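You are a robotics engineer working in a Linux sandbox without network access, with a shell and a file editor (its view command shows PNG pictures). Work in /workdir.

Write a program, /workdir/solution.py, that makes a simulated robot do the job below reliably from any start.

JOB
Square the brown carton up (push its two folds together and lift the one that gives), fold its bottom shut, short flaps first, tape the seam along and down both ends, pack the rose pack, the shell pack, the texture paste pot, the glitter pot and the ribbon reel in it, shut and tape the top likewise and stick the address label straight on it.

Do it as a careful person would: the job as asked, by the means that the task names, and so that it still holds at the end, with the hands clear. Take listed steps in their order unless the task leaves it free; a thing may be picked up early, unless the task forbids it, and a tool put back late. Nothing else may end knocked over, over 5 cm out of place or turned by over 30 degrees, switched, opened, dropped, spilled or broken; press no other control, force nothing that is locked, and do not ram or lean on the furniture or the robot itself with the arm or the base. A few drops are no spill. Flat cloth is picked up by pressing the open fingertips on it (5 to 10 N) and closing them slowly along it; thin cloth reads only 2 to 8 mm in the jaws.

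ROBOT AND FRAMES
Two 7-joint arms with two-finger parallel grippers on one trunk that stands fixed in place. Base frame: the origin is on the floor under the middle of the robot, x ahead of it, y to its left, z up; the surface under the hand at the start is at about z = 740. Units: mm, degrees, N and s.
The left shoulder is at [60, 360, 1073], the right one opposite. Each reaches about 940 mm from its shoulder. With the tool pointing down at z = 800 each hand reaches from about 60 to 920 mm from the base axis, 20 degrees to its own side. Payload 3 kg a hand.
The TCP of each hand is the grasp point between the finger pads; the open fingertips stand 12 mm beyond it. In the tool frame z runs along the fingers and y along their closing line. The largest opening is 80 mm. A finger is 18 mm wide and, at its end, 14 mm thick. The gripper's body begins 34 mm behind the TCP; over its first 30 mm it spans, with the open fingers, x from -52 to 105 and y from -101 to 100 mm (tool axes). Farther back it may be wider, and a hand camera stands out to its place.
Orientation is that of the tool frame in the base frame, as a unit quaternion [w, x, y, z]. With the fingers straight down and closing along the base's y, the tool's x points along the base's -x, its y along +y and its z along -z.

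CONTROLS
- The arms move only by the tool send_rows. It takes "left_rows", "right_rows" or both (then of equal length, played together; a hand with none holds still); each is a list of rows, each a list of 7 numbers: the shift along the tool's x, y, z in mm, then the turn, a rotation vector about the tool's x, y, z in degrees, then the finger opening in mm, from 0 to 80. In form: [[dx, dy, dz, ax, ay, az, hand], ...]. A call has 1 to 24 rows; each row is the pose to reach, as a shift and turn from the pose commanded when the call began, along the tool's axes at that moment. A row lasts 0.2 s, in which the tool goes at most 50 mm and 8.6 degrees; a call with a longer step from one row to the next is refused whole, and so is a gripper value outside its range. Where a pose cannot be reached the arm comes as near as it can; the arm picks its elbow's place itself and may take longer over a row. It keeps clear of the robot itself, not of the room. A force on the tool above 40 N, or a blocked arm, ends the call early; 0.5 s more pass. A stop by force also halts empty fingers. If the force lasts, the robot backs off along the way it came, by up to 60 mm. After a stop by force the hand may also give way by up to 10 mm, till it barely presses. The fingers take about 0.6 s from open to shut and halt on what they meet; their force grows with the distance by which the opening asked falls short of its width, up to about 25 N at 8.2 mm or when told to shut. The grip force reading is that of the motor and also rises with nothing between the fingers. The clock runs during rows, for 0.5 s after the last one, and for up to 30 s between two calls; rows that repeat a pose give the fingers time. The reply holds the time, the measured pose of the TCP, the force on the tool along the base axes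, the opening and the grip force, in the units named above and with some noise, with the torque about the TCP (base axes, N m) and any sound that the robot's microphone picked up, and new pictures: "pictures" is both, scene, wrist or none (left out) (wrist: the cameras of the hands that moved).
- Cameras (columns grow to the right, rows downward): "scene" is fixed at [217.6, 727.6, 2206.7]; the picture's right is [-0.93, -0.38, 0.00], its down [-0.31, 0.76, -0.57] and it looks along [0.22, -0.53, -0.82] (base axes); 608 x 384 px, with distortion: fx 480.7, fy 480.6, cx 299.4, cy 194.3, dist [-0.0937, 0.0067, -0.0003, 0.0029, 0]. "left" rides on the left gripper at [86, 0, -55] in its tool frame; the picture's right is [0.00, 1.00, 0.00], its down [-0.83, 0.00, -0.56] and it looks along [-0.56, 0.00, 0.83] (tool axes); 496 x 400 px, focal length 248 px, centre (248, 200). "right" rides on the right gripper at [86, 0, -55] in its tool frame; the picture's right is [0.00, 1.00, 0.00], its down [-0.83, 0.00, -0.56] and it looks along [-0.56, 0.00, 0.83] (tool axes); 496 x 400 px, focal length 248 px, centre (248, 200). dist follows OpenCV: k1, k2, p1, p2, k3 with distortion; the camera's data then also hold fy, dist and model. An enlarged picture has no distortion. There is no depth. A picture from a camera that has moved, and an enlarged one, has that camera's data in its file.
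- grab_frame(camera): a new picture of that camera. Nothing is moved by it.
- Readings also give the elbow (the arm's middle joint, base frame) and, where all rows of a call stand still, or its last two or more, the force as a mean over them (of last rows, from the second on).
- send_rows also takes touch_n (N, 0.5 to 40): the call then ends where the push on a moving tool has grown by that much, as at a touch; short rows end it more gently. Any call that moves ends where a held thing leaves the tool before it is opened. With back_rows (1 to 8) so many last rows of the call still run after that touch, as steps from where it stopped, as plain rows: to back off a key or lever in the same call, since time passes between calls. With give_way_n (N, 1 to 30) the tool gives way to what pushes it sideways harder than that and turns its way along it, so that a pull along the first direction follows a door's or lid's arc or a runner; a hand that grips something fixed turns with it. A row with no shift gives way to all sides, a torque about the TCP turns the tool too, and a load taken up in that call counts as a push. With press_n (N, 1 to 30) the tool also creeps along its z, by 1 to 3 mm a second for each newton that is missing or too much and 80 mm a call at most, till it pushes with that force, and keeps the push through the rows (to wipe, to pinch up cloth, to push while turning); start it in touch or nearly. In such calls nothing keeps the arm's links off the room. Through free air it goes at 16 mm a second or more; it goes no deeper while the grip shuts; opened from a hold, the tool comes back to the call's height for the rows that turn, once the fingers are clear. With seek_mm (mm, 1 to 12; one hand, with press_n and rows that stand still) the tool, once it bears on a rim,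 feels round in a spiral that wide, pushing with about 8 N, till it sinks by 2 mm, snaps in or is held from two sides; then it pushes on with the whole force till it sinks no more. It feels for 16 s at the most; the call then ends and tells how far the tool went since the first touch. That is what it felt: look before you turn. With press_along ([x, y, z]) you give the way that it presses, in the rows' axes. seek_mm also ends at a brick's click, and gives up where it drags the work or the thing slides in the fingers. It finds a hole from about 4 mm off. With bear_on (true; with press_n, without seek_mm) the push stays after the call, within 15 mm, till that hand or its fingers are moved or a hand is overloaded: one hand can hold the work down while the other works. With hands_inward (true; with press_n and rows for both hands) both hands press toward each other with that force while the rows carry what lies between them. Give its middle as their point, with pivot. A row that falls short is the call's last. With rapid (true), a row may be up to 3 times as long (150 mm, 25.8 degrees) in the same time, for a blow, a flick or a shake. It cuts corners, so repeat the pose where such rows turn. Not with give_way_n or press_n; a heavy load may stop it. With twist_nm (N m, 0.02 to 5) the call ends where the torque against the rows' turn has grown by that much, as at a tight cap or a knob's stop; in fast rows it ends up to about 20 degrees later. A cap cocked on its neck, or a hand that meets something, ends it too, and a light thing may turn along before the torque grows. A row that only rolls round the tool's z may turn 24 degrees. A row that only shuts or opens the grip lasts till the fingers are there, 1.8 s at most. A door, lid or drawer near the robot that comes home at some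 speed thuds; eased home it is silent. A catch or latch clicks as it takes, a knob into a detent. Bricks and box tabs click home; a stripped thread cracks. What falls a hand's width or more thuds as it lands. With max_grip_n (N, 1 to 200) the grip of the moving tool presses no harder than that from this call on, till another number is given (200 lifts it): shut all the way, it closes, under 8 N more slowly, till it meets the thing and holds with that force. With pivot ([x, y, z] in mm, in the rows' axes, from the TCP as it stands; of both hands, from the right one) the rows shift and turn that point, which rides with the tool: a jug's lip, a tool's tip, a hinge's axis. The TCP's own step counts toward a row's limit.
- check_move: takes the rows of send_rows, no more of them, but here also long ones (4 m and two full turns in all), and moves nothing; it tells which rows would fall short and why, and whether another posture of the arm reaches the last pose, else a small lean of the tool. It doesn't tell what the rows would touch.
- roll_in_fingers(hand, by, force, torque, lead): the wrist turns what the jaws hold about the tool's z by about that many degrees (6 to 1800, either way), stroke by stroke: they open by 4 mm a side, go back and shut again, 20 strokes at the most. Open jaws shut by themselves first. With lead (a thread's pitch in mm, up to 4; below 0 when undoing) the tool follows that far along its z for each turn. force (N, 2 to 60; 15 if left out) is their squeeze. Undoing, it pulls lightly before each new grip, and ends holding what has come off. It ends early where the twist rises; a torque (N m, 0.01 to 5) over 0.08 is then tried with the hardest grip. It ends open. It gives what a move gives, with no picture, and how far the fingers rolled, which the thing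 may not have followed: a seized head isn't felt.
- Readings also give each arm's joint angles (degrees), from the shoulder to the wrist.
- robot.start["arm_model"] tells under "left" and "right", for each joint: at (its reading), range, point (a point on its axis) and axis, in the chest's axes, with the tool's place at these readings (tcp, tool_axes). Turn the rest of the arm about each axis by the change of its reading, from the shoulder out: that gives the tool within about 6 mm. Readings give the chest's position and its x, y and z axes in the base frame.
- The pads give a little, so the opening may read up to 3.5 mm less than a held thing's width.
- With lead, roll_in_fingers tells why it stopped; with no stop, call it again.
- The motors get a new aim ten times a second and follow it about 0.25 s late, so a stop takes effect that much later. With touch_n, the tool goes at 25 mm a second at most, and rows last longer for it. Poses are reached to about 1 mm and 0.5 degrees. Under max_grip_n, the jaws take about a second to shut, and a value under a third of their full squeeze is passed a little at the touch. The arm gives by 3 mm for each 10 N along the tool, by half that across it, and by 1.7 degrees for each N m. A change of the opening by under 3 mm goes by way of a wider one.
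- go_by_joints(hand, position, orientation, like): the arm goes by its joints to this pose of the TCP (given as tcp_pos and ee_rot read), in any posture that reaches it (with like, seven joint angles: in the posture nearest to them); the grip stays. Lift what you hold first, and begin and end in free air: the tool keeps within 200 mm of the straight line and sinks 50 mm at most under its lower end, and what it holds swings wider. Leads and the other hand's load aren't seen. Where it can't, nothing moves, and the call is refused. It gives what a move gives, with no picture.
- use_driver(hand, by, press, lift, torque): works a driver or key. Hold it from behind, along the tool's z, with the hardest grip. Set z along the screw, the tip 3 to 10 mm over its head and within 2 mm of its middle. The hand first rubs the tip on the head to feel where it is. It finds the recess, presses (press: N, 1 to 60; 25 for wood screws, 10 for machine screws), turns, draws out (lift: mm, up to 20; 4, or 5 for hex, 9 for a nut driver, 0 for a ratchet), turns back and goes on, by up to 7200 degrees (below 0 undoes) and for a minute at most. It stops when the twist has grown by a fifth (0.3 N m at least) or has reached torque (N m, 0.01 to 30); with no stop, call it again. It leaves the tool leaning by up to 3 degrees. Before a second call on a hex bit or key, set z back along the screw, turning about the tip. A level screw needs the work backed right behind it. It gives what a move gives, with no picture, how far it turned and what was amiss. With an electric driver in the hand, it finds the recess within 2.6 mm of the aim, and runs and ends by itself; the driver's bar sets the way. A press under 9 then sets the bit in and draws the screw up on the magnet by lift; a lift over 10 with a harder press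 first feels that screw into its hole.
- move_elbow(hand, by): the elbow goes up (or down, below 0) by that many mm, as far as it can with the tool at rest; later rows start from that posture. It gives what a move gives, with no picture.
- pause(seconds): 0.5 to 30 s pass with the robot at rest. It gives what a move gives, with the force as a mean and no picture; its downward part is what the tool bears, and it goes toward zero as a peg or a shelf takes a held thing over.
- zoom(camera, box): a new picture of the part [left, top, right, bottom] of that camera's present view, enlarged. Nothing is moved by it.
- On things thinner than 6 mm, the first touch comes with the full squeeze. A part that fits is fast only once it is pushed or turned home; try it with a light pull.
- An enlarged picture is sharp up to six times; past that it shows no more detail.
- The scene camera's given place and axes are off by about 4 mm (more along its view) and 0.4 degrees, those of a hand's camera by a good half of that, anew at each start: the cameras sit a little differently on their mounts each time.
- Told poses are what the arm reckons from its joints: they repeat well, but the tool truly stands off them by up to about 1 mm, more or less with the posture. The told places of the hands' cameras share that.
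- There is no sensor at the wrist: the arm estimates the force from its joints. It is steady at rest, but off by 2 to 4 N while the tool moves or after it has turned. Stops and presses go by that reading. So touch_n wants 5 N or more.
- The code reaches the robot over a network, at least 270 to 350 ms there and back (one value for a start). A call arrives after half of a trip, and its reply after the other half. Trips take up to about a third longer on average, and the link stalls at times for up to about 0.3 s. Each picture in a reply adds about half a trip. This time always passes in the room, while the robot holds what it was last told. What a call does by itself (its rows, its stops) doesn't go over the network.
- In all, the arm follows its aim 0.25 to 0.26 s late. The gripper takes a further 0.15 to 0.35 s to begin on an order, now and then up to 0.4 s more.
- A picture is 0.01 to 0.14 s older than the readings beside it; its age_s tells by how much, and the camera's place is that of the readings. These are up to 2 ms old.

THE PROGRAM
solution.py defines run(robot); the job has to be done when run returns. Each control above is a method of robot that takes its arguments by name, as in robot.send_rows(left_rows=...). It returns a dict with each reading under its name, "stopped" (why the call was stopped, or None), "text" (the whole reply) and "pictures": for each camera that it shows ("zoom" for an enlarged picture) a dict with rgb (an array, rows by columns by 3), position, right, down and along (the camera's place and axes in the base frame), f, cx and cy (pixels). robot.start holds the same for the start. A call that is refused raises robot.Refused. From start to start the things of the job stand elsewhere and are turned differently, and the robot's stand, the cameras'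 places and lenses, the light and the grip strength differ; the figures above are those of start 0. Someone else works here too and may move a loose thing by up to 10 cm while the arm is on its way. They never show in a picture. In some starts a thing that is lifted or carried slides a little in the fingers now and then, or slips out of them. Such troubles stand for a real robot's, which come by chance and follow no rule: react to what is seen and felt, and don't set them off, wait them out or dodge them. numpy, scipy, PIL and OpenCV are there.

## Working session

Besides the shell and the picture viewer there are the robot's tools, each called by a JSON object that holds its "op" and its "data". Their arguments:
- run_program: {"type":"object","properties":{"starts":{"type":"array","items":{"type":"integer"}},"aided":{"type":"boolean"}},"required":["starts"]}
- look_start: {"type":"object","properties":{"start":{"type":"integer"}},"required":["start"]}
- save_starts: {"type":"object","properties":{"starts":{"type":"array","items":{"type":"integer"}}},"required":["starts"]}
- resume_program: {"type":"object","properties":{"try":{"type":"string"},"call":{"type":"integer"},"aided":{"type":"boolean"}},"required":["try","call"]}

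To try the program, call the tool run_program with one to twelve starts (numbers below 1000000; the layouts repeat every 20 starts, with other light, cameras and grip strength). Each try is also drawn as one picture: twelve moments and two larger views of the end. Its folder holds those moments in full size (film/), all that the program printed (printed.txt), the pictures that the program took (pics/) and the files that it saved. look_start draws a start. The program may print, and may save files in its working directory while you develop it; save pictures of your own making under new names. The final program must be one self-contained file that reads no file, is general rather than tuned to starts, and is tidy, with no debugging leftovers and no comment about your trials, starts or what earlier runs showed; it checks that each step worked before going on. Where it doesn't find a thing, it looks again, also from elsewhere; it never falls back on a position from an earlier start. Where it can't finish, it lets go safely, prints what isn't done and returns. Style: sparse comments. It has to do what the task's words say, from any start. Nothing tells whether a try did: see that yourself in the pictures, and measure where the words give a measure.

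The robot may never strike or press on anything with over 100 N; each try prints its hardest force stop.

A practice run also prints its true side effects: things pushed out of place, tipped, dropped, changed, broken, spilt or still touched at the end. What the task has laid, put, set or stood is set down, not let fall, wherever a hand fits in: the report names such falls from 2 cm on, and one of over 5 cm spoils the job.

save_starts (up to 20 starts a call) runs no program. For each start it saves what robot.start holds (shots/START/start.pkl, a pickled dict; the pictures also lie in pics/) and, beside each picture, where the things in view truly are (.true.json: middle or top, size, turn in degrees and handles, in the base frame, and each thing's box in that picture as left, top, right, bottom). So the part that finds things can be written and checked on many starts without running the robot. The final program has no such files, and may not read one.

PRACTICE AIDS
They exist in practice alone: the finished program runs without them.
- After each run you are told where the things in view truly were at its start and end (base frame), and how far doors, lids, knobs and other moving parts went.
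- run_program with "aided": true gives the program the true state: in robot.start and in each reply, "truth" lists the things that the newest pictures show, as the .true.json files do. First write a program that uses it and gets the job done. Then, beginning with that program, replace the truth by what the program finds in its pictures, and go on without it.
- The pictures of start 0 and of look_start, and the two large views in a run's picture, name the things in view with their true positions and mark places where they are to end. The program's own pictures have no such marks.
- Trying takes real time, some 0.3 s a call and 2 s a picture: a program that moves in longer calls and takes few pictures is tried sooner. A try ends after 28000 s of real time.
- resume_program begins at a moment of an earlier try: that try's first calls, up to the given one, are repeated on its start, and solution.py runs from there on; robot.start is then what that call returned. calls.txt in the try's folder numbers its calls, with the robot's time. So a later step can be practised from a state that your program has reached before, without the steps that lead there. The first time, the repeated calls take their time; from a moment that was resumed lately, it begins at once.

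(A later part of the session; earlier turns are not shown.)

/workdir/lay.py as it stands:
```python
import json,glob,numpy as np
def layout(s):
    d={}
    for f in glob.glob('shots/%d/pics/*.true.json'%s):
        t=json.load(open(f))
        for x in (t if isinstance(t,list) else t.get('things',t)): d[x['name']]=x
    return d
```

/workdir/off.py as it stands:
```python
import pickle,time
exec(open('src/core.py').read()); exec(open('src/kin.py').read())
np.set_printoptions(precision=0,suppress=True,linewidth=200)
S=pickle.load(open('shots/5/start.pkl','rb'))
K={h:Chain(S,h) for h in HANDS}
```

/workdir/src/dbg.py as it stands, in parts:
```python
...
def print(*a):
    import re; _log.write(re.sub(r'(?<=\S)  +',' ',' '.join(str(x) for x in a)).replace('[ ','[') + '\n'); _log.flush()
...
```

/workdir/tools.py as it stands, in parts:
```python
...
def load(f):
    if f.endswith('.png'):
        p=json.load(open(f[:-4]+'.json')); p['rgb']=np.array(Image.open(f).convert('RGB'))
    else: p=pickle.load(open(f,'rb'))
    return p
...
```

{"op": "run_program", "data": {"starts": [360,361,362,363,364,365,366,367,368,369,370,371]}}

```text
start 360: the program ran to its end; ended at 1038 s after 419 calls; force stops 0; side effects: none; picture: runs/103_start360/film.png
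truly, at the start (base frame, mm): rose pack middle [578.0, 127.0, 761.0], turned -101.0 degrees; brown carton inside top [585.0, -265.0, 813.0], turned -112.0 degrees; shell pack middle [556.0, 9.0, 759.0], turned -101.0 degrees; texture paste pot middle [670.0, 129.0, 766.0], turned -101.0 degrees; glitter pot middle [655.0, 51.0, 765.0], turned -101.0 degrees; ribbon reel middle [640.0, -28.0, 759.0], turned -101.0 degrees; address label middle [756.0, 55.0, 815.0], turned -91.0 degrees; brown carton back wall middle [574.0, -411.0, 751.0], turned to 178.0 degrees (shut 90.0, open 0.0); brown carton back bottom flap middle [494.0, -379.0, 751.0], turned to 0.0 degrees (shut 90.0, open 0.0); brown carton front bottom flap middle [546.0, -249.0, 742.0], turned to 0.0 degrees (shut 90.0, open 0.0); brown carton left wall middle [637.0, -254.0, 748.0], turned to 2.0 degrees (shut 90.0, open 0.0); brown carton left bottom flap middle [561.0, -223.0, 748.0], turned to 0.0 degrees (shut 90.0, open 0.0); brown carton right wall middle [562.0, -439.0, 744.0], turned to 2.0 degrees (shut 90.0, open 0.0); brown carton right bottom flap middle [486.0, -408.0, 744.0], turned to -0.0 degrees (shut 90.0, open 0.0); order board middle [611.0, 59.0, 743.0], turned -101.0 degrees; label feeder middle [794.0, 55.0, 777.0], turned -91.0 degrees
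truly, at the end (base frame, mm): brown carton middle [573.0, -347.0, 792.0], turned -167.0 degrees; address label middle [546.0, -246.0, 845.0], turned -77.0 degrees; brown carton right top flap middle [489.0, -292.0, 839.0], turned to 89.9 degrees (shut 90.0, open 0.0); brown carton front top flap middle [565.0, -313.0, 843.0], turned to 90.2 degrees (shut 90.0, open 0.0); brown carton right wall middle [455.0, -301.0, 792.0], turned to 87.7 degrees (shut 90.0, open 0.0); brown carton back top flap middle [543.0, -243.0, 843.0], turned to 90.2 degrees (shut 90.0, open 0.0)
truly, parts that move: brown carton back wall turns from 90 (shut) to 0 (open) degrees: 178 at the start, 45 to 178 on the way, 92.3 at the end; brown carton back bottom flap turns from 90 (shut) to 0 (open) degrees: 0 at the start, -1.5 to 90.3 on the way, 90 at the end; brown carton front bottom flap turns from 90 (shut) to 0 (open) degrees: 0 at the start, -0.3 to 90.3 on the way, 90 at the end; brown carton left wall turns from 90 (shut) to 0 (open) degrees: 2 at the start, 2 to 135 on the way, 87.7 at the end; brown carton left bottom flap turns from 90 (shut) to 0 (open) degrees: 0 at the start, 0 to 113.9 on the way, 89.7 at the end; brown carton right wall turns from 90 (shut) to 0 (open) degrees: 2 at the start, 2 to 135 on the way, 87.7 at the end; brown carton right bottom flap turns from 90 (shut) to 0 (open) degrees: -0 at the start, -0 to 115 on the way, 89.7 at the end; brown carton left top flap turns from 90 (shut) to 0 (open) degrees: 0 at the start, -1 to 110.5 on the way, 89.9 at the end

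start 361: the program ran to its end; ended at 1046 s after 408 calls; force stops 0; side effects: rose pack was let fall 3 cm into its place; picture: runs/103_start361/film.png
truly, at the start (base frame, mm): brown carton middle [657.0, -148.0, 742.0], turned -114.0 degrees; rose pack middle [599.0, 88.0, 761.0], turned 86.0 degrees; brown carton inside top [616.0, -130.0, 813.0], turned -114.0 degrees; shell pack middle [607.0, 208.0, 759.0], turned 86.0 degrees; texture paste pot middle [507.0, 74.0, 766.0], turned 86.0 degrees; glitter pot middle [513.0, 154.0, 765.0], turned 86.0 degrees; ribbon reel middle [518.0, 234.0, 759.0], turned 86.0 degrees; address label middle [708.0, 75.0, 815.0], turned -83.0 degrees; brown carton back bottom flap middle [521.0, -241.0, 751.0], turned to 0.0 degrees (shut 90.0, open 0.0); label feeder middle [746.0, 79.0, 777.0], turned -83.0 degrees; order board middle [558.0, 151.0, 743.0], turned 86.0 degrees; brown carton right bottom flap middle [513.0, -270.0, 744.0], turned to -0.0 degrees (shut 90.0, open 0.0); brown carton back wall middle [600.0, -276.0, 751.0], turned to 178.0 degrees (shut 90.0, open 0.0); brown carton right wall middle [588.0, -304.0, 744.0], turned to 2.0 degrees (shut 90.0, open 0.0); brown carton front bottom flap middle [578.0, -113.0, 742.0], turned to 0.0 degrees (shut 90.0, open 0.0); brown carton left bottom flap middle [594.0, -87.0, 748.0], turned to 0.0 degrees (shut 90.0, open 0.0)
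truly, at the end (base frame, mm): brown carton middle [565.0, -259.0, 792.0], turned -165.0 degrees; address label middle [538.0, -160.0, 845.0], turned -74.0 degrees; brown carton right top flap middle [480.0, -206.0, 839.0], turned to 89.9 degrees (shut 90.0, open 0.0); brown carton front top flap middle [556.0, -224.0, 843.0], turned to 90.2 degrees (shut 90.0, open 0.0); teal tape gun middle [633.0, -582.0, 769.0], turned 16.0 degrees; brown carton right wall middle [446.0, -217.0, 792.0], turned to 88.3 degrees (shut 90.0, open 0.0)
truly, parts that move: brown carton back bottom flap turns from 90 (shut) to 0 (open) degrees: 0 at the start, -1.5 to 90.3 on the way, 90 at the end; brown carton right bottom flap turns from 90 (shut) to 0 (open) degrees: -0 at the start, -0 to 114.5 on the way, 89.7 at the end; brown carton back wall turns from 90 (shut) to 0 (open) degrees: 178 at the start, 45 to 178 on the way, 91.7 at the end; brown carton right wall turns from 90 (shut) to 0 (open) degrees: 2 at the start, 2 to 135 on the way, 88.3 at the end; brown carton front bottom flap turns from 90 (shut) to 0 (open) degrees: 0 at the start, -0.3 to 90.4 on the way, 90 at the end; brown carton left bottom flap turns from 90 (shut) to 0 (open) degrees: 0 at the start, 0 to 111.5 on the way, 89.7 at the end; brown carton left top flap turns from 90 (shut) to 0 (open) degrees: 0 at the start, -2 to 110.5 on the way, 89.9 at the end; brown carton front top flap turns from 90 (shut) to 0 (open) degrees: 0 at the start, -98.1 to 90.4 on the way, 90.2 at the end

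start 362: the program ran to its end; ended at 1059 s after 433 calls; force stops 0; side effects: none; picture: runs/103_start362/film.png
truly, at the start (base frame, mm): brown carton middle [667.0, -186.0, 742.0], turned -88.0 degrees; rose pack middle [526.0, 189.0, 761.0], turned -105.0 degrees; brown carton inside top [622.0, -188.0, 813.0], turned -88.0 degrees; shell pack middle [496.0, 73.0, 759.0], turned -105.0 degrees; texture paste pot middle [618.0, 186.0, 766.0], turned -105.0 degrees; glitter pot middle [598.0, 109.0, 765.0], turned -105.0 degrees; ribbon reel middle [578.0, 31.0, 759.0], turned -105.0 degrees; address label middle [735.0, 115.0, 815.0], turned -71.0 degrees; order board middle [555.0, 120.0, 743.0], turned -105.0 degrees; label feeder middle [771.0, 128.0, 777.0], turned -71.0 degrees; brown carton front bottom flap middle [581.0, -190.0, 742.0], turned to 0.0 degrees (shut 90.0, open 0.0); brown carton left bottom flap middle [583.0, -160.0, 748.0], turned to 0.0 degrees (shut 90.0, open 0.0); brown carton back bottom flap middle [586.0, -330.0, 751.0], turned to 0.0 degrees (shut 90.0, open 0.0); brown carton right bottom flap middle [591.0, -360.0, 744.0], turned to -0.0 degrees (shut 90.0, open 0.0); brown carton left wall middle [666.0, -156.0, 748.0], turned to 2.0 degrees (shut 90.0, open 0.0); brown carton back wall middle [672.0, -326.0, 751.0], turned to 178.0 degrees (shut 90.0, open 0.0)
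truly, at the end (base frame, mm): brown carton middle [567.0, -279.0, 792.0], turned -167.0 degrees; address label middle [536.0, -179.0, 845.0], turned -76.0 degrees; brown carton right top flap middle [483.0, -223.0, 839.0], turned to 89.9 degrees (shut 90.0, open 0.0); brown carton front top flap middle [558.0, -244.0, 843.0], turned to 90.2 degrees (shut 90.0, open 0.0); teal tape gun middle [628.0, -530.0, 769.0], turned 1.0 degrees; brown carton right wall middle [448.0, -233.0, 792.0], turned to 87.6 degrees (shut 90.0, open 0.0)
truly, parts that move: brown carton front bottom flap turns from 90 (shut) to 0 (open) degrees: 0 at the start, -0.6 to 90.3 on the way, 90 at the end; brown carton left bottom flap turns from 90 (shut) to 0 (open) degrees: 0 at the start, 0 to 113.2 on the way, 89.7 at the end; brown carton back bottom flap turns from 90 (shut) to 0 (open) degrees: 0 at the start, -1.5 to 90.3 on the way, 90 at the end; brown carton right bottom flap turns from 90 (shut) to 0 (open) degrees: -0 at the start, -0 to 112.3 on the way, 89.7 at the end; brown carton left wall turns from 90 (shut) to 0 (open) degrees: 2 at the start, 2 to 135 on the way, 87.6 at the end; brown carton back wall turns from 90 (shut) to 0 (open) degrees: 178 at the start, 45 to 178 on the way, 92.4 at the end; brown carton back top flap turns from 90 (shut) to 0 (open) degrees: 0 at the start, -97.5 to 90.3 on the way, 90.2 at the end; brown carton front top flap turns from 90 (shut) to 0 (open) degrees: 0 at the start, -98.4 to 90.3 on the way, 90.2 at the end

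start 363: the program ran to its end; ended at 1066 s after 412 calls; force stops 1, the hardest at 40 N; side effects: shell pack was let fall 2 cm into its place; picture: runs/103_start363/film.png
truly, at the start (base frame, mm): brown carton middle [622.0, -297.0, 742.0], turned -95.0 degrees; rose pack middle [668.0, -13.0, 761.0], turned 109.0 degrees; brown carton inside top [578.0, -294.0, 813.0], turned -95.0 degrees; shell pack middle [629.0, 100.0, 759.0], turned 109.0 degrees; texture paste pot middle [590.0, -61.0, 766.0], turned 109.0 degrees; glitter pot middle [564.0, 14.0, 765.0], turned 109.0 degrees; ribbon reel middle [537.0, 90.0, 759.0], turned 109.0 degrees; address label middle [778.0, 11.0, 815.0], turned -103.0 degrees; brown carton back bottom flap middle [524.0, -430.0, 751.0], turned to 0.0 degrees (shut 90.0, open 0.0); brown carton back wall middle [610.0, -437.0, 751.0], turned to 178.0 degrees (shut 90.0, open 0.0); brown carton front bottom flap middle [536.0, -290.0, 742.0], turned to 0.0 degrees (shut 90.0, open 0.0); brown carton back top flap middle [696.0, -444.0, 751.0], turned to 0.0 degrees (shut 90.0, open 0.0); brown carton left bottom flap middle [542.0, -260.0, 748.0], turned to 0.0 degrees (shut 90.0, open 0.0); brown carton left wall middle [625.0, -267.0, 748.0], turned to 2.0 degrees (shut 90.0, open 0.0); order board middle [606.0, 29.0, 743.0], turned 109.0 degrees; brown carton front top flap middle [708.0, -305.0, 742.0], turned to 0.0 degrees (shut 90.0, open 0.0)
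truly, at the end (base frame, mm): brown carton middle [577.0, -379.0, 792.0], turned -167.0 degrees; address label middle [552.0, -277.0, 845.0], turned -77.0 degrees; brown carton right top flap middle [493.0, -324.0, 839.0], turned to 89.9 degrees (shut 90.0, open 0.0); brown carton front top flap middle [569.0, -345.0, 843.0], turned to 90.2 degrees (shut 90.0, open 0.0); brown carton right wall middle [459.0, -333.0, 792.0], turned to 87.3 degrees (shut 90.0, open 0.0); brown carton back top flap middle [547.0, -276.0, 843.0], turned to 90.3 degrees (shut 90.0, open 0.0); brown carton left top flap middle [623.0, -297.0, 839.0], turned to 89.9 degrees (shut 90.0, open 0.0); brown carton back wall middle [538.0, -241.0, 792.0], turned to 92.7 degrees (shut 90.0, open 0.0)
truly, parts that move: brown carton back bottom flap turns from 90 (shut) to 0 (open) degrees: 0 at the start, -1.5 to 90.3 on the way, 90 at the end; brown carton back wall turns from 90 (shut) to 0 (open) degrees: 178 at the start, 45 to 178 on the way, 92.7 at the end; brown carton front bottom flap turns from 90 (shut) to 0 (open) degrees: 0 at the start, -0.1 to 90.3 on the way, 90 at the end; brown carton back top flap turns from 90 (shut) to 0 (open) degrees: 0 at the start, -97.1 to 90.3 on the way, 90.3 at the end; brown carton left bottom flap turns from 90 (shut) to 0 (open) degrees: 0 at the start, 0 to 111.9 on the way, 89.7 at the end; brown carton left wall turns from 90 (shut) to 0 (open) degrees: 2 at the start, 2 to 135 on the way, 87.3 at the end; brown carton front top flap turns from 90 (shut) to 0 (open) degrees: 0 at the start, -98 to 90.3 on the way, 90.2 at the end; brown carton left top flap turns from 90 (shut) to 0 (open) degrees: 0 at the start, -0.9 to 110.4 on the way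, 89.9 at the end

start 364: the program ran to its end; ended at 1091 s after 436 calls; force stops 0; side effects: none; picture: runs/103_start364/film.png
truly, at the start (base frame, mm): brown carton middle [600.0, -112.0, 742.0], turned -103.0 degrees; rose pack middle [568.0, 290.0, 761.0], turned -93.0 degrees; brown carton inside top [556.0, -101.0, 813.0], turned -103.0 degrees; shell pack middle [561.0, 170.0, 759.0], turned -93.0 degrees; texture paste pot middle [659.0, 305.0, 766.0], turned -93.0 degrees; glitter pot middle [654.0, 225.0, 765.0], turned -93.0 degrees; ribbon reel middle [650.0, 145.0, 759.0], turned -93.0 degrees; address label middle [785.0, 159.0, 815.0], turned -81.0 degrees; brown carton left wall middle [607.0, -82.0, 748.0], turned to 2.0 degrees (shut 90.0, open 0.0); brown carton back wall middle [567.0, -248.0, 751.0], turned to 178.0 degrees (shut 90.0, open 0.0); brown carton front bottom flap middle [516.0, -92.0, 742.0], turned to 0.0 degrees (shut 90.0, open 0.0); brown carton left bottom flap middle [527.0, -63.0, 748.0], turned to 0.0 degrees (shut 90.0, open 0.0); brown carton back bottom flap middle [483.0, -228.0, 751.0], turned to 0.0 degrees (shut 90.0, open 0.0); brown carton right wall middle [560.0, -277.0, 744.0], turned to 2.0 degrees (shut 90.0, open 0.0); brown carton left top flap middle [687.0, -101.0, 748.0], turned to 0.0 degrees (shut 90.0, open 0.0); brown carton front top flap middle [684.0, -132.0, 742.0], turned to 0.0 degrees (shut 90.0, open 0.0)
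truly, at the end (base frame, mm): brown carton middle [570.0, -263.0, 792.0], turned -166.0 degrees; address label middle [544.0, -159.0, 845.0], turned -75.0 degrees; brown carton right top flap middle [486.0, -209.0, 839.0], turned to 89.9 degrees (shut 90.0, open 0.0); brown carton front top flap middle [561.0, -228.0, 843.0], turned to 90.2 degrees (shut 90.0, open 0.0); brown carton right wall middle [451.0, -218.0, 792.0], turned to 87.9 degrees (shut 90.0, open 0.0)
truly, parts that move: brown carton left wall turns from 90 (shut) to 0 (open) degrees: 2 at the start, 2 to 135 on the way, 87.9 at the end; brown carton back wall turns from 90 (shut) to 0 (open) degrees: 178 at the start, 45 to 178 on the way, 92.1 at the end; brown carton front bottom flap turns from 90 (shut) to 0 (open) degrees: 0 at the start, -0.3 to 90.3 on the way, 90 at the end; brown carton left bottom flap turns from 90 (shut) to 0 (open) degrees: 0 at the start, 0 to 113.1 on the way, 89.7 at the end; brown carton back bottom flap turns from 90 (shut) to 0 (open) degrees: 0 at the start, -1.5 to 90.3 on the way, 90 at the end; brown carton right wall turns from 90 (shut) to 0 (open) degrees: 2 at the start, 2 to 135 on the way, 87.9 at the end; brown carton left top flap turns from 90 (shut) to 0 (open) degrees: 0 at the start, -0.7 to 110.5 on the way, 89.9 at the end; brown carton front top flap turns from 90 (shut) to 0 (open) degrees: 0 at the start, -98.1 to 90.3 on the way, 90.2 at the end

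start 365: the program ran to its end; ended at 1048 s after 417 calls; force stops 0; side effects: rose pack was let fall 2 cm into its place; picture: runs/103_start365/film.png
truly, at the start (base frame, mm): brown carton middle [497.0, -281.0, 742.0], turned -84.0 degrees; rose pack middle [539.0, 110.0, 761.0], turned 93.0 degrees; brown carton inside top [452.0, -285.0, 813.0], turned -84.0 degrees; shell pack middle [532.0, 230.0, 759.0], turned 93.0 degrees; texture paste pot middle [450.0, 86.0, 766.0], turned 93.0 degrees; glitter pot middle [446.0, 166.0, 765.0], turned 93.0 degrees; ribbon reel middle [441.0, 246.0, 759.0], turned 93.0 degrees; address label middle [682.0, 38.0, 815.0], turned -81.0 degrees; order board middle [491.0, 168.0, 743.0], turned 93.0 degrees; brown carton left top flap middle [576.0, -243.0, 748.0], turned to 0.0 degrees (shut 90.0, open 0.0); brown carton front top flap middle [583.0, -272.0, 742.0], turned to 0.0 degrees (shut 90.0, open 0.0); brown carton back top flap middle [596.0, -412.0, 751.0], turned to 0.0 degrees (shut 90.0, open 0.0); brown carton left wall middle [494.0, -251.0, 748.0], turned to 2.0 degrees (shut 90.0, open 0.0); brown carton back wall middle [510.0, -420.0, 751.0], turned to 178.0 degrees (shut 90.0, open 0.0); carton leaflet middle [875.0, -301.0, 873.0], turned -80.0 degrees; label feeder middle [720.0, 44.0, 777.0], turned -81.0 degrees
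truly, at the end (base frame, mm): brown carton middle [556.0, -304.0, 792.0], turned -165.0 degrees; address label middle [524.0, -202.0, 845.0], turned -76.0 degrees; brown carton right top flap middle [471.0, -251.0, 839.0], turned to 89.9 degrees (shut 90.0, open 0.0); brown carton front top flap middle [547.0, -270.0, 843.0], turned to 90.2 degrees (shut 90.0, open 0.0); brown carton right wall middle [437.0, -261.0, 792.0], turned to 88.0 degrees (shut 90.0, open 0.0); teal tape gun middle [600.0, -630.0, 769.0], turned -9.0 degrees; order board middle [491.0, 168.0, 743.0], turned 93.0 degrees; brown carton back top flap middle [524.0, -201.0, 843.0], turned to 90.2 degrees (shut 90.0, open 0.0)
truly, parts that move: brown carton left top flap turns from 90 (shut) to 0 (open) degrees: 0 at the start, -1 to 110.5 on the way, 89.9 at the end; brown carton front top flap turns from 90 (shut) to 0 (open) degrees: 0 at the start, -99 to 90.3 on the way, 90.2 at the end; brown carton back top flap turns from 90 (shut) to 0 (open) degrees: 0 at the start, -97.5 to 90.3 on the way, 90.2 at the end; brown carton left wall turns from 90 (shut) to 0 (open) degrees: 2 at the start, 2 to 135 on the way, 88 at the end; brown carton back wall turns from 90 (shut) to 0 (open) degrees: 178 at the start, 45 to 178 on the way, 92 at the end; brown carton back bottom flap turns from 90 (shut) to 0 (open) degrees: 0 at the start, -1.5 to 90.3 on the way, 90 at the end; brown carton front bottom flap turns from 90 (shut) to 0 (open) degrees: 0 at the start, -0.4 to 90.3 on the way, 90 at the end; brown carton left bottom flap turns from 90 (shut) to 0 (open) degrees: 0 at the start, 0 to 112.4 on the way, 89.7 at the end

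start 366: the program ran to its end; ended at 1180 s after 464 calls; force stops 0; side effects: rose pack was let fall 3 cm into its place; shell pack was let fall 4 cm into its place; picture: runs/103_start366/film.png
truly, at the start (base frame, mm): brown carton middle [639.0, -241.0, 742.0], turned -60.0 degrees; rose pack middle [685.0, -34.0, 761.0], turned 85.0 degrees; brown carton inside top [600.0, -263.0, 813.0], turned -60.0 degrees; shell pack middle [696.0, 86.0, 759.0], turned 85.0 degrees; texture paste pot middle [594.0, -46.0, 766.0], turned 85.0 degrees; glitter pot middle [601.0, 34.0, 765.0], turned 85.0 degrees; ribbon reel middle [608.0, 114.0, 759.0], turned 85.0 degrees; address label middle [813.0, 58.0, 815.0], turned -110.0 degrees; brown carton back bottom flap middle [633.0, -405.0, 751.0], turned to 0.0 degrees (shut 90.0, open 0.0); brown carton right bottom flap middle [651.0, -429.0, 744.0], turned to -0.0 degrees (shut 90.0, open 0.0); brown carton front bottom flap middle [564.0, -284.0, 742.0], turned to 0.0 degrees (shut 90.0, open 0.0); brown carton left bottom flap middle [552.0, -256.0, 748.0], turned to 0.0 degrees (shut 90.0, open 0.0); brown carton back wall middle [708.0, -362.0, 751.0], turned to 178.0 degrees (shut 90.0, open 0.0); brown carton left wall middle [624.0, -215.0, 748.0], turned to 2.0 degrees (shut 90.0, open 0.0); brown carton back top flap middle [783.0, -320.0, 751.0], turned to 0.0 degrees (shut 90.0, open 0.0); order board middle [646.0, 30.0, 743.0], turned 85.0 degrees
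truly, at the end (base frame, mm): brown carton middle [617.0, -370.0, 792.0], turned -169.0 degrees; address label middle [593.0, -267.0, 845.0], turned -80.0 degrees; brown carton right top flap middle [536.0, -311.0, 839.0], turned to 89.8 degrees (shut 90.0, open 0.0); brown carton front top flap middle [610.0, -334.0, 843.0], turned to 90.2 degrees (shut 90.0, open 0.0); brown carton right wall middle [501.0, -318.0, 792.0], turned to 88.1 degrees (shut 90.0, open 0.0); brown carton back top flap middle [592.0, -264.0, 843.0], turned to 90.2 degrees (shut 90.0, open 0.0); brown carton left top flap middle [666.0, -288.0, 839.0], turned to 89.8 degrees (shut 90.0, open 0.0)
truly, parts that move: brown carton back bottom flap turns from 90 (shut) to 0 (open) degrees: 0 at the start, -1.5 to 90.3 on the way, 90 at the end; brown carton right bottom flap turns from 90 (shut) to 0 (open) degrees: -0 at the start, -0 to 112.7 on the way, 89.7 at the end; brown carton front bottom flap turns from 90 (shut) to 0 (open) degrees: 0 at the start, -1 to 90.3 on the way, 90 at the end; brown carton left bottom flap turns from 90 (shut) to 0 (open) degrees: 0 at the start, 0 to 113.2 on the way, 89.7 at the end; brown carton back wall turns from 90 (shut) to 0 (open) degrees: 178 at the start, 45 to 178 on the way, 91.9 at the end; brown carton left wall turns from 90 (shut) to 0 (open) degrees: 2 at the start, 2 to 135 on the way, 88.1 at the end; brown carton back top flap turns from 90 (shut) to 0 (open) degrees: 0 at the start, -97.5 to 90.3 on the way, 90.2 at the end; brown carton front top flap turns from 90 (shut) to 0 (open) degrees: 0 at the start, -97.4 to 90.3 on the way, 90.2 at the end

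start 367: the program ran to its end; ended at 1040 s after 413 calls; force stops 0; side effects: rose pack was let fall 2 cm into its place; picture: runs/103_start367/film.png
truly, at the start (base frame, mm): brown carton middle [518.0, -141.0, 742.0], turned -89.0 degrees; rose pack middle [438.0, 238.0, 761.0], turned -85.0 degrees; brown carton inside top [474.0, -142.0, 813.0], turned -89.0 degrees; shell pack middle [448.0, 118.0, 759.0], turned -85.0 degrees; texture paste pot middle [526.0, 265.0, 766.0], turned -85.0 degrees; glitter pot middle [533.0, 185.0, 765.0], turned -85.0 degrees; ribbon reel middle [539.0, 105.0, 759.0], turned -85.0 degrees; address label middle [641.0, 83.0, 815.0], turned -66.0 degrees; brown carton left top flap middle [601.0, -110.0, 748.0], turned to 0.0 degrees (shut 90.0, open 0.0); brown carton front top flap middle [605.0, -140.0, 742.0], turned to 0.0 degrees (shut 90.0, open 0.0); brown carton left wall middle [518.0, -111.0, 748.0], turned to 2.0 degrees (shut 90.0, open 0.0); brown carton back top flap middle [606.0, -280.0, 751.0], turned to 0.0 degrees (shut 90.0, open 0.0); brown carton back wall middle [520.0, -281.0, 751.0], turned to 178.0 degrees (shut 90.0, open 0.0); brown carton right top flap middle [603.0, -310.0, 744.0], turned to -0.0 degrees (shut 90.0, open 0.0); brown carton left bottom flap middle [436.0, -112.0, 748.0], turned to 0.0 degrees (shut 90.0, open 0.0); brown carton front bottom flap middle [432.0, -142.0, 742.0], turned to 0.0 degrees (shut 90.0, open 0.0)
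truly, at the end (base frame, mm): brown carton middle [574.0, -305.0, 792.0], turned -167.0 degrees; address label middle [545.0, -203.0, 845.0], turned -76.0 degrees; brown carton right top flap middle [491.0, -250.0, 839.0], turned to 89.9 degrees (shut 90.0, open 0.0); teal tape gun middle [566.0, -587.0, 769.0], turned 10.0 degrees; brown carton front top flap middle [566.0, -271.0, 843.0], turned to 90.2 degrees (shut 90.0, open 0.0); brown carton right wall middle [457.0, -259.0, 792.0], turned to 88.3 degrees (shut 90.0, open 0.0); order board middle [488.0, 181.0, 743.0], turned -85.0 degrees; brown carton back top flap middle [546.0, -201.0, 843.0], turned to 90.2 degrees (shut 90.0, open 0.0)
truly, parts that move: brown carton left top flap turns from 90 (shut) to 0 (open) degrees: 0 at the start, -0.4 to 110.4 on the way, 89.9 at the end; brown carton front top flap turns from 90 (shut) to 0 (open) degrees: 0 at the start, -97.6 to 90.3 on the way, 90.2 at the end; brown carton left wall turns from 90 (shut) to 0 (open) degrees: 2 at the start, 2 to 135 on the way, 88.3 at the end; brown carton back top flap turns from 90 (shut) to 0 (open) degrees: 0 at the start, -97.4 to 90.3 on the way, 90.2 at the end; brown carton back wall turns from 90 (shut) to 0 (open) degrees: 178 at the start, 45 to 178 on the way, 91.7 at the end; brown carton right top flap turns from 90 (shut) to 0 (open) degrees: -0 at the start, -0.3 to 109.6 on the way, 89.9 at the end; brown carton left bottom flap turns from 90 (shut) to 0 (open) degrees: 0 at the start, 0 to 112.9 on the way, 89.7 at the end; brown carton front bottom flap turns from 90 (shut) to 0 (open) degrees: 0 at the start, -0.6 to 90.3 on the way, 90 at the end

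start 368: the program ran to its end; ended at 1096 s after 436 calls; force stops 0; side effects: rose pack was let fall 3 cm into its place; picture: runs/103_start368/film.png
truly, at the start (base frame, mm): brown carton middle [534.0, -247.0, 742.0], turned -66.0 degrees; rose pack middle [498.0, 27.0, 761.0], turned 74.0 degrees; brown carton inside top [494.0, -266.0, 813.0], turned -66.0 degrees; shell pack middle [532.0, 142.0, 759.0], turned 74.0 degrees; texture paste pot middle [406.0, 33.0, 766.0], turned 74.0 degrees; glitter pot middle [428.0, 110.0, 765.0], turned 74.0 degrees; ribbon reel middle [451.0, 187.0, 759.0], turned 74.0 degrees; address label middle [661.0, 60.0, 815.0], turned -111.0 degrees; order board middle [472.0, 97.0, 743.0], turned 74.0 degrees; brown carton back wall middle [592.0, -375.0, 751.0], turned to 178.0 degrees (shut 90.0, open 0.0); brown carton back bottom flap middle [513.0, -410.0, 751.0], turned to 0.0 degrees (shut 90.0, open 0.0); brown carton back top flap middle [670.0, -339.0, 751.0], turned to 0.0 degrees (shut 90.0, open 0.0); brown carton right bottom flap middle [529.0, -436.0, 744.0], turned to -0.0 degrees (shut 90.0, open 0.0); label feeder middle [696.0, 46.0, 777.0], turned -111.0 degrees; brown carton left wall middle [522.0, -220.0, 748.0], turned to 2.0 degrees (shut 90.0, open 0.0); brown carton front bottom flap middle [456.0, -283.0, 742.0], turned to 0.0 degrees (shut 90.0, open 0.0)
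truly, at the end (base frame, mm): brown carton middle [553.0, -322.0, 792.0], turned -166.0 degrees; address label middle [523.0, -220.0, 845.0], turned -76.0 degrees; brown carton right top flap middle [469.0, -267.0, 839.0], turned to 89.9 degrees (shut 90.0, open 0.0); brown carton front top flap middle [544.0, -287.0, 843.0], turned to 90.2 degrees (shut 90.0, open 0.0); brown carton right wall middle [435.0, -276.0, 792.0], turned to 88.0 degrees (shut 90.0, open 0.0); teal tape gun middle [591.0, -580.0, 769.0], turned 14.0 degrees; brown carton back top flap middle [523.0, -218.0, 843.0], turned to 90.2 degrees (shut 90.0, open 0.0); brown carton left top flap middle [598.0, -238.0, 839.0], turned to 89.9 degrees (shut 90.0, open 0.0)
truly, parts that move: brown carton back wall turns from 90 (shut) to 0 (open) degrees: 178 at the start, 45 to 178 on the way, 92 at the end; brown carton back bottom flap turns from 90 (shut) to 0 (open) degrees: 0 at the start, -1.5 to 90.3 on the way, 90 at the end; brown carton back top flap turns from 90 (shut) to 0 (open) degrees: 0 at the start, -97 to 90.3 on the way, 90.2 at the end; brown carton right bottom flap turns from 90 (shut) to 0 (open) degrees: -0 at the start, -0 to 114.1 on the way, 89.7 at the end; brown carton left wall turns from 90 (shut) to 0 (open) degrees: 2 at the start, 2 to 135 on the way, 88 at the end; brown carton front bottom flap turns from 90 (shut) to 0 (open) degrees: 0 at the start, -0.8 to 90.3 on the way, 90 at the end; brown carton front top flap turns from 90 (shut) to 0 (open) degrees: 0 at the start, -97.5 to 90.4 on the way, 90.2 at the end; brown carton left top flap turns from 90 (shut) to 0 (open) degrees: 0 at the start, -0.5 to 110.5 on the way, 89.9 at the end

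start 369: the program ran to its end; ended at 1000 s after 407 calls; force stops 0; side effects: none; picture: runs/103_start369/film.png
truly, at the start (base frame, mm): brown carton middle [554.0, -154.0, 742.0], turned -59.0 degrees; rose pack middle [529.0, 378.0, 761.0], turned -93.0 degrees; brown carton inside top [516.0, -176.0, 813.0], turned -59.0 degrees; shell pack middle [522.0, 258.0, 759.0], turned -93.0 degrees; texture paste pot middle [620.0, 393.0, 766.0], turned -93.0 degrees; glitter pot middle [616.0, 313.0, 765.0], turned -93.0 degrees; ribbon reel middle [611.0, 234.0, 759.0], turned -93.0 degrees; address label middle [735.0, 169.0, 815.0], turned -79.0 degrees; brown carton left wall middle [539.0, -128.0, 748.0], turned to 2.0 degrees (shut 90.0, open 0.0); brown carton left top flap middle [610.0, -86.0, 748.0], turned to 0.0 degrees (shut 90.0, open 0.0); brown carton front top flap middle [629.0, -110.0, 742.0], turned to 0.0 degrees (shut 90.0, open 0.0); brown carton back wall middle [626.0, -274.0, 751.0], turned to 178.0 degrees (shut 90.0, open 0.0); brown carton back top flap middle [700.0, -230.0, 751.0], turned to 0.0 degrees (shut 90.0, open 0.0); brown carton left bottom flap middle [468.0, -170.0, 748.0], turned to 0.0 degrees (shut 90.0, open 0.0); brown carton front bottom flap middle [480.0, -197.0, 742.0], turned to 0.0 degrees (shut 90.0, open 0.0); brown carton back bottom flap middle [551.0, -318.0, 751.0], turned to 0.0 degrees (shut 90.0, open 0.0)
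truly, at the end (base frame, mm): brown carton middle [563.0, -262.0, 792.0], turned -165.0 degrees; address label middle [535.0, -155.0, 845.0], turned -75.0 degrees; order board middle [571.0, 316.0, 743.0], turned -93.0 degrees; brown carton right top flap middle [477.0, -210.0, 839.0], turned to 89.9 degrees (shut 90.0, open 0.0); brown carton front top flap middle [553.0, -228.0, 843.0], turned to 90.2 degrees (shut 90.0, open 0.0); teal tape gun middle [644.0, -476.0, 769.0], turned 0.0 degrees; brown carton right wall middle [443.0, -220.0, 792.0], turned to 87.7 degrees (shut 90.0, open 0.0)
truly, parts that move: brown carton left wall turns from 90 (shut) to 0 (open) degrees: 2 at the start, 2 to 135 on the way, 87.7 at the end; brown carton left top flap turns from 90 (shut) to 0 (open) degrees: 0 at the start, -0.7 to 110.5 on the way, 89.9 at the end; brown carton front top flap turns from 90 (shut) to 0 (open) degrees: 0 at the start, -99.2 to 90.3 on the way, 90.2 at the end; brown carton back wall turns from 90 (shut) to 0 (open) degrees: 178 at the start, 45 to 178 on the way, 92.3 at the end; brown carton back top flap turns from 90 (shut) to 0 (open) degrees: 0 at the start, -97.7 to 90.3 on the way, 90.2 at the end; brown carton left bottom flap turns from 90 (shut) to 0 (open) degrees: 0 at the start, 0 to 113.5 on the way, 89.7 at the end; brown carton front bottom flap turns from 90 (shut) to 0 (open) degrees: 0 at the start, -0.2 to 90.3 on the way, 90 at the end; brown carton back bottom flap turns from 90 (shut) to 0 (open) degrees: 0 at the start, -1.5 to 90.3 on the way, 90 at the end

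start 370: the program ran to its end; ended at 427 s after 163 calls; force stops 0; side effects: none; picture: runs/103_start370/film.png
truly, at the start (base frame, mm): brown carton middle [552.0, -224.0, 742.0], turned -104.0 degrees; rose pack middle [474.0, 108.0, 761.0], turned -90.0 degrees; brown carton inside top [509.0, -213.0, 813.0], turned -104.0 degrees; shell pack middle [475.0, -12.0, 759.0], turned -90.0 degrees; texture paste pot middle [564.0, 128.0, 766.0], turned -90.0 degrees; glitter pot middle [564.0, 48.0, 765.0], turned -90.0 degrees; ribbon reel middle [565.0, -32.0, 759.0], turned -90.0 degrees; address label middle [674.0, 60.0, 815.0], turned -73.0 degrees; brown carton back bottom flap middle [435.0, -339.0, 751.0], turned to 0.0 degrees (shut 90.0, open 0.0); brown carton back wall middle [518.0, -360.0, 751.0], turned to 178.0 degrees (shut 90.0, open 0.0); brown carton front bottom flap middle [469.0, -203.0, 742.0], turned to 0.0 degrees (shut 90.0, open 0.0); brown carton left bottom flap middle [480.0, -175.0, 748.0], turned to 0.0 degrees (shut 90.0, open 0.0); brown carton left wall middle [560.0, -195.0, 748.0], turned to 2.0 degrees (shut 90.0, open 0.0); order board middle [519.0, 48.0, 743.0], turned -90.0 degrees; brown carton back top flap middle [602.0, -381.0, 751.0], turned to 0.0 degrees (shut 90.0, open 0.0); brown carton front top flap middle [636.0, -245.0, 742.0], turned to 0.0 degrees (shut 90.0, open 0.0)
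truly, at the end (base frame, mm): brown carton middle [572.0, -336.0, 843.0], turned 91.0 degrees; rose pack middle [474.0, 108.0, 761.0], turned -90.0 degrees; brown carton inside top [616.0, -264.0, 846.0], turned 91.0 degrees; shell pack middle [475.0, -12.0, 759.0], turned -90.0 degrees; texture paste pot middle [564.0, 128.0, 766.0], turned -90.0 degrees; glitter pot middle [564.0, 48.0, 765.0], turned -90.0 degrees; ribbon reel middle [565.0, -32.0, 759.0], turned -90.0 degrees; address label middle [674.0, 60.0, 815.0], turned -73.0 degrees; brown carton left top flap middle [489.0, -270.0, 945.0], turned to 0.0 degrees (shut 90.0, open 0.0); brown carton front top flap middle [486.0, -337.0, 843.0], turned to 1.0 degrees (shut 90.0, open 0.0); brown carton left wall middle [571.0, -268.0, 945.0], turned to 87.6 degrees (shut 90.0, open 0.0); brown carton left bottom flap middle [618.0, -268.0, 910.0], turned to 89.8 degrees (shut 90.0, open 0.0); brown carton front bottom flap middle [622.0, -300.0, 845.0], turned to 90.2 degrees (shut 90.0, open 0.0); teal tape gun middle [614.0, -587.0, 769.0], turned -4.0 degrees; brown carton back top flap middle [483.0, -195.0, 844.0], turned to 1.0 degrees (shut 90.0, open 0.0)
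truly, parts that move: brown carton back bottom flap turns from 90 (shut) to 0 (open) degrees: 0 at the start, -1.5 to 90.3 on the way, 90.1 at the end; brown carton back wall turns from 90 (shut) to 0 (open) degrees: 178 at the start, 45 to 178 on the way, 92.4 at the end; brown carton front bottom flap turns from 90 (shut) to 0 (open) degrees: 0 at the start, -0.6 to 90.3 on the way, 90.2 at the end; brown carton left bottom flap turns from 90 (shut) to 0 (open) degrees: 0 at the start, 0 to 113.2 on the way, 89.8 at the end; brown carton left wall turns from 90 (shut) to 0 (open) degrees: 2 at the start, 2 to 135 on the way, 87.6 at the end; brown carton back top flap turns from 90 (shut) to 0 (open) degrees: 0 at the start, 0 to 3.3 on the way, 1 at the end; brown carton front top flap turns from 90 (shut) to 0 (open) degrees: 0 at the start, 0 to 2.6 on the way, 1 at the end; brown carton left top flap turns from 90 (shut) to 0 (open) degrees: 0 at the start, 0 to 0 on the way, 0 at the end
Stopped: a pose is out of reach. Not done: turning it over, opening the top, packing the rose pack, packing the shell pack, packing the texture paste pot, packing the glitter pot, packing the ribbon reel, raising the top flaps, folding the top, taping the top, sticking the label on.

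start 371: the program ran to its end; ended at 1007 s after 401 calls; force stops 0; side effects: rose pack was let fall 2 cm into its place; shell pack was let fall 2 cm into its place; picture: runs/103_start371/film.png
truly, at the start (base frame, mm): brown carton middle [618.0, -166.0, 742.0], turned -103.0 degrees; rose pack middle [527.0, 223.0, 761.0], turned -92.0 degrees; brown carton inside top [574.0, -156.0, 813.0], turned -103.0 degrees; shell pack middle [524.0, 103.0, 759.0], turned -92.0 degrees; texture paste pot middle [617.0, 240.0, 766.0], turned -92.0 degrees; glitter pot middle [615.0, 160.0, 765.0], turned -92.0 degrees; ribbon reel middle [613.0, 80.0, 759.0], turned -92.0 degrees; address label middle [773.0, 106.0, 815.0], turned -65.0 degrees; order board middle [570.0, 161.0, 743.0], turned -92.0 degrees; brown carton back bottom flap middle [503.0, -283.0, 751.0], turned to 0.0 degrees (shut 90.0, open 0.0); brown carton back wall middle [587.0, -302.0, 751.0], turned to 178.0 degrees (shut 90.0, open 0.0); brown carton front bottom flap middle [533.0, -147.0, 742.0], turned to 0.0 degrees (shut 90.0, open 0.0); brown carton left bottom flap middle [544.0, -118.0, 748.0], turned to 0.0 degrees (shut 90.0, open 0.0); brown carton left wall middle [624.0, -136.0, 748.0], turned to 2.0 degrees (shut 90.0, open 0.0); brown carton back top flap middle [671.0, -321.0, 751.0], turned to 0.0 degrees (shut 90.0, open 0.0); brown carton front top flap middle [702.0, -184.0, 742.0], turned to 0.0 degrees (shut 90.0, open 0.0)
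truly, at the end (base frame, mm): brown carton middle [574.0, -261.0, 792.0], turned -166.0 degrees; address label middle [545.0, -160.0, 845.0], turned -76.0 degrees; brown carton right top flap middle [491.0, -206.0, 839.0], turned to 89.9 degrees (shut 90.0, open 0.0); brown carton front top flap middle [566.0, -226.0, 843.0], turned to 90.2 degrees (shut 90.0, open 0.0); brown carton right wall middle [456.0, -216.0, 792.0], turned to 88.2 degrees (shut 90.0, open 0.0)
truly, parts that move: brown carton back bottom flap turns from 90 (shut) to 0 (open) degrees: 0 at the start, -1.5 to 90.3 on the way, 90 at the end; brown carton back wall turns from 90 (shut) to 0 (open) degrees: 178 at the start, 45 to 178 on the way, 91.8 at the end; brown carton front bottom flap turns from 90 (shut) to 0 (open) degrees: 0 at the start, -0.6 to 90.3 on the way, 90 at the end; brown carton left bottom flap turns from 90 (shut) to 0 (open) degrees: 0 at the start, 0 to 113 on the way, 89.7 at the end; brown carton left wall turns from 90 (shut) to 0 (open) degrees: 2 at the start, 2 to 135 on the way, 88.2 at the end; brown carton back top flap turns from 90 (shut) to 0 (open) degrees: 0 at the start, -98 to 90.3 on the way, 90.2 at the end; brown carton front top flap turns from 90 (shut) to 0 (open) degrees: 0 at the start, -98.2 to 90.3 on the way, 90.2 at the end; brown carton left top flap turns from 90 (shut) to 0 (open) degrees: 0 at the start, -0.8 to 110.5 on the way, 89.9 at the end
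```

```bash
cd /workdir; cat w/evg.out; tail -24 runs/103_start370/calls.txt | cut -c1-260; ls runs/103_start370 runs/103_start370/pics | head -40; cat w/hang.py
```

```text
('glitter pot', 'feel') 44 missed 0 err [0.91 1.77 2.75]
('glitter pot', 'hunt') 295 missed 2 err [1.49 2.83 4.1 ]
('ribbon reel', 'feel') 41 missed 0 err [0.75 1.41 2.75]
('ribbon reel', 'hunt') 441 missed 1 err [1.35 3.1  6.06]
('rose pack', 'false') 11 missed 0 err [0. 0. 0.]
('rose pack', 'feel') 38 missed 0 err [0.7  1.61 2.25]
('rose pack', 'hunt') 52 missed 0 err [1.15 2.65 3.36]
('shell pack', 'feel') 44 missed 0 err [0.93 1.78 3.22]
('shell pack', 'hunt') 183 missed 38 err [1.71 3.49 4.85]
('texture paste pot', 'feel') 39 missed 0 err [1.13 2.8  5.93]
('texture paste pot', 'hunt') 202 missed 0 err [1.41 2.7  3.13]
140 350.2 s grab_frame
141 354.9 s send_rows
142 359.3 s send_rows
143 362.5 s send_rows
144 364.6 s send_rows
145 370.3 s send_rows
146 372.7 s send_rows
147 374.2 s send_rows
148 377.0 s send_rows
149 381.1 s send_rows
150 385.1 s send_rows
151 385.5 s grab_frame
152 390.6 s send_rows
153 394.7 s send_rows
154 397.7 s send_rows
155 399.9 s send_rows
156 405.5 s send_rows
157 407.2 s send_rows
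158 412.9 s send_rows
159 414.5 s send_rows
160 416.5 s send_rows
161 421.0 s go_by_joints
162 423.2 s send_rows
163 426.9 s send_rows
runs/103_start370:
calls.txt
film
film.png
pics
printed.txt
solution.py

runs/103_start370/pics:
000_left.json
000_left.png
000_right.json
000_right.png
000_scene.json
000_scene.png
002_right.json
002_right.png
004_left.json
004_left.png
005_right.json
005_right.png
010_right.json
010_right.png
020_right.json
020_right.png
030_right.json
030_right.png
063_right.json
063_right.png
078_right.json
078_right.png
088_right.json
088_right.png
099_right.json
099_right.png
109_right.json
109_right.png
127_right.json
127_right.png
131_right.json
def run(robot):
    A=Spy(robot); A.step='x'; h=min(HANDS,key=A.width); A.grip[h]=0
    def say():
        A.picture(h); p,R=A.pose(h); print(h,p,A.width(h),A.last[h+'_grip_force'])
        for x in A.rep['truth']:
            if x['name']=='rose pack': print(x['centre'],x['tilt'],x['foot_top_z'],R.T@(x['centre']-p))
    p,R=A.pose(h); A.box=Place((0,0),azimuth(R[:,0]),TABLE); A.box=Place(p-A.berth('rose pack',45)[0],A.box.deg,TABLE); print(A.box.mid,A.box.deg)
    A.taken_at[h]=p,R
    old=A.lay_down
    def ld(*a): say(); old(*a); say()
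    A.lay_down=ld
    mv=A.move; n=[0]
    def move(*a,**k):
        n[0]+=1
        if n[0]>2: return mv(*a,**k)
    A.move=move; A.stow(h,'rose pack'); say()
```

View /workdir/runs/103_start370/film.png

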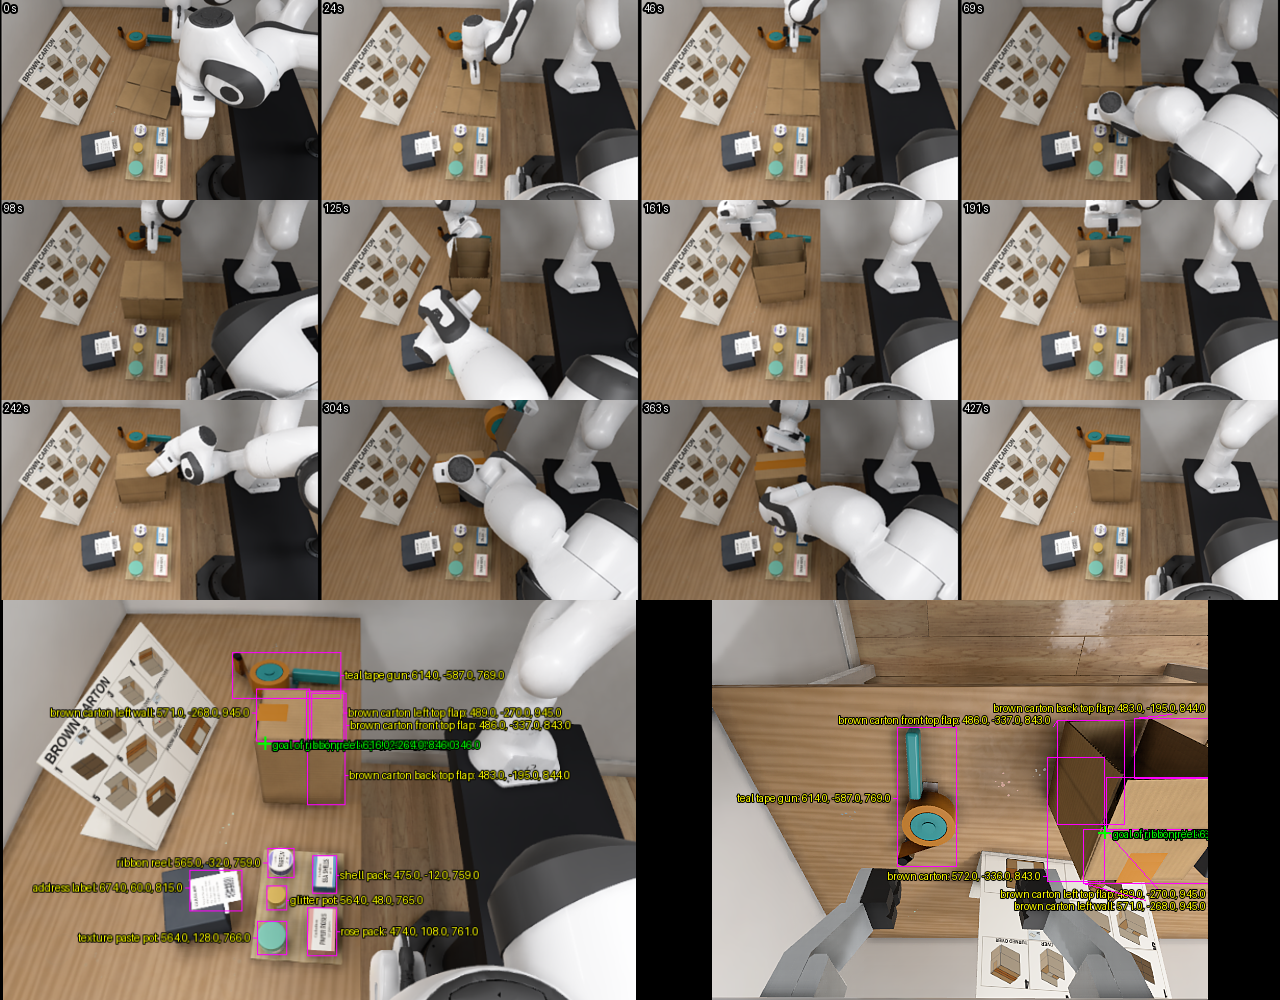

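```bash
cd /workdir; cat > solution.py <<'E'
def run(robot):
    print(robot.start['text'])
E
python3 - <<'E'
import pickle,numpy as np
s=pickle.load(open('/workdir/shots/0/start.pkl','rb')); print(s['arm_model']['left']['range'])
E
cat mock.py
```

```text
[[-164.0, 164.0], [-99.0, 99.0], [-164.0, 164.0], [6.0, 174.0], [-164.0, 164.0], [-33.0, 179.0], [-209.0, 119.0]]
import sys,traceback
exec(open('off.py').read()); exec(open('src/see.py').read()); exec(open('src/job.py').read())
from lay import layout
B=pickle.load(open('w/benches.pkl','rb')); ST=pickle.load(open('w/stations.pkl','rb'))
LIM=5
class Rb:
    start=S
    class Refused(Exception): pass
class Mock(Packer):
    def __init__(s):
        super().__init__(Rb); s.last=dict(S,stopped=None,text='heard: rip snap'); s.low={}; s.jumps=[]; s.rowsn=0
    def put(s,h,p,R,q):
        s.last[h+'_tcp_pos']=p; s.last[h+'_ee_rot']=quat(R); s.last[h+'_joint angles']=q; s.aim[h]=(p,R)
    def who(s):
        st=[x for x in traceback.extract_stack() if x.name not in('who','play','path','move','jump','ready','<module>','go','roll','both','rise')]
        return '/'.join(x.name for x in st[-2:])+':%d'%st[-1].lineno
    def play(s,tracks,jolts=0,**o):
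        for h,t in tracks.items():
            q=s.joints(h)[None]; p0,R0=s.pose(h)
            for i,(p,R,g) in enumerate(t):
                if i<len(t)-1 and np.linalg.norm(p-p0)<50 and np.linalg.norm(R-R0)<.3: continue
                p0,R0=p,R; q,sp=s.chain[h].inverse(p,R,q,7)
                if sp[0]<LIM: k=h[0]+' '+s.who()+' j%d'%(np.argmin(np.r_[np.minimum(q[0]-s.chain[h].lo,s.chain[h].hi-q[0]),(q[0,3]-28)/2])+1); s.low[k]=min(s.low.get(k,99),round(sp[0]))
            s.put(h,p,R,q[0]); s.grip[h]=g; s.last[h+'_grip_width']=max(g,22) if 'gun' in s.who() else g
        return o.get('touch_n',99)<10
    def jump(s,h,p,R,like):
        s.jumps.append('%s %s %.0f'%(h[0],s.who(),np.abs(like-s.joints(h)).max())); s.put(h,p,R,like)
        sp=s.chain[h].inverse(p,R,like[None],3)[1][0]
        if sp<5: s.low[h[0]+' J '+s.who()]=round(sp)
    def shot(s,h): return None
    def find(s,name): return s.things[name]
find_box=lambda shot,near,*a: near
gun_in_hand=lambda *a:(0,0)
is_taped=lambda *a: True
def go(n):
    global find_gun,find_flat,find_label
    A=Mock(); b=A.bench=Bench.__new__(Bench); b.__dict__=B[n]
    G=pickle.load(open('w/guns.pkl','rb'))[n]; A.gun=Place(*G[0],TABLE); A.box=Place(*G[1],TABLE)
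    find_gun=lambda *a:A.gun
    A.things={k:Place(v[0],wrap(v[1],180),v[0][2]) for k,v in ST[n]['tops'].items() if v}
    A.station=A.choose_station(); A.box=A.choose_bed()
    it=iter([A.things.get(LABEL),None]); find_label=lambda shot,near,w: next(it,Place(near,A.box.deg,near[2]))
    A.park('left'); A.peer('right',A.box.at(z=400))
    for name,f,*a in A.steps()[2:]:
        if name.startswith('pack') or f==A.label and LABEL not in A.things: continue
        f(*a)
    A.clear_hands()
    print(n,A.station.mid[:2],A.low,len(A.jumps))
    return A
```

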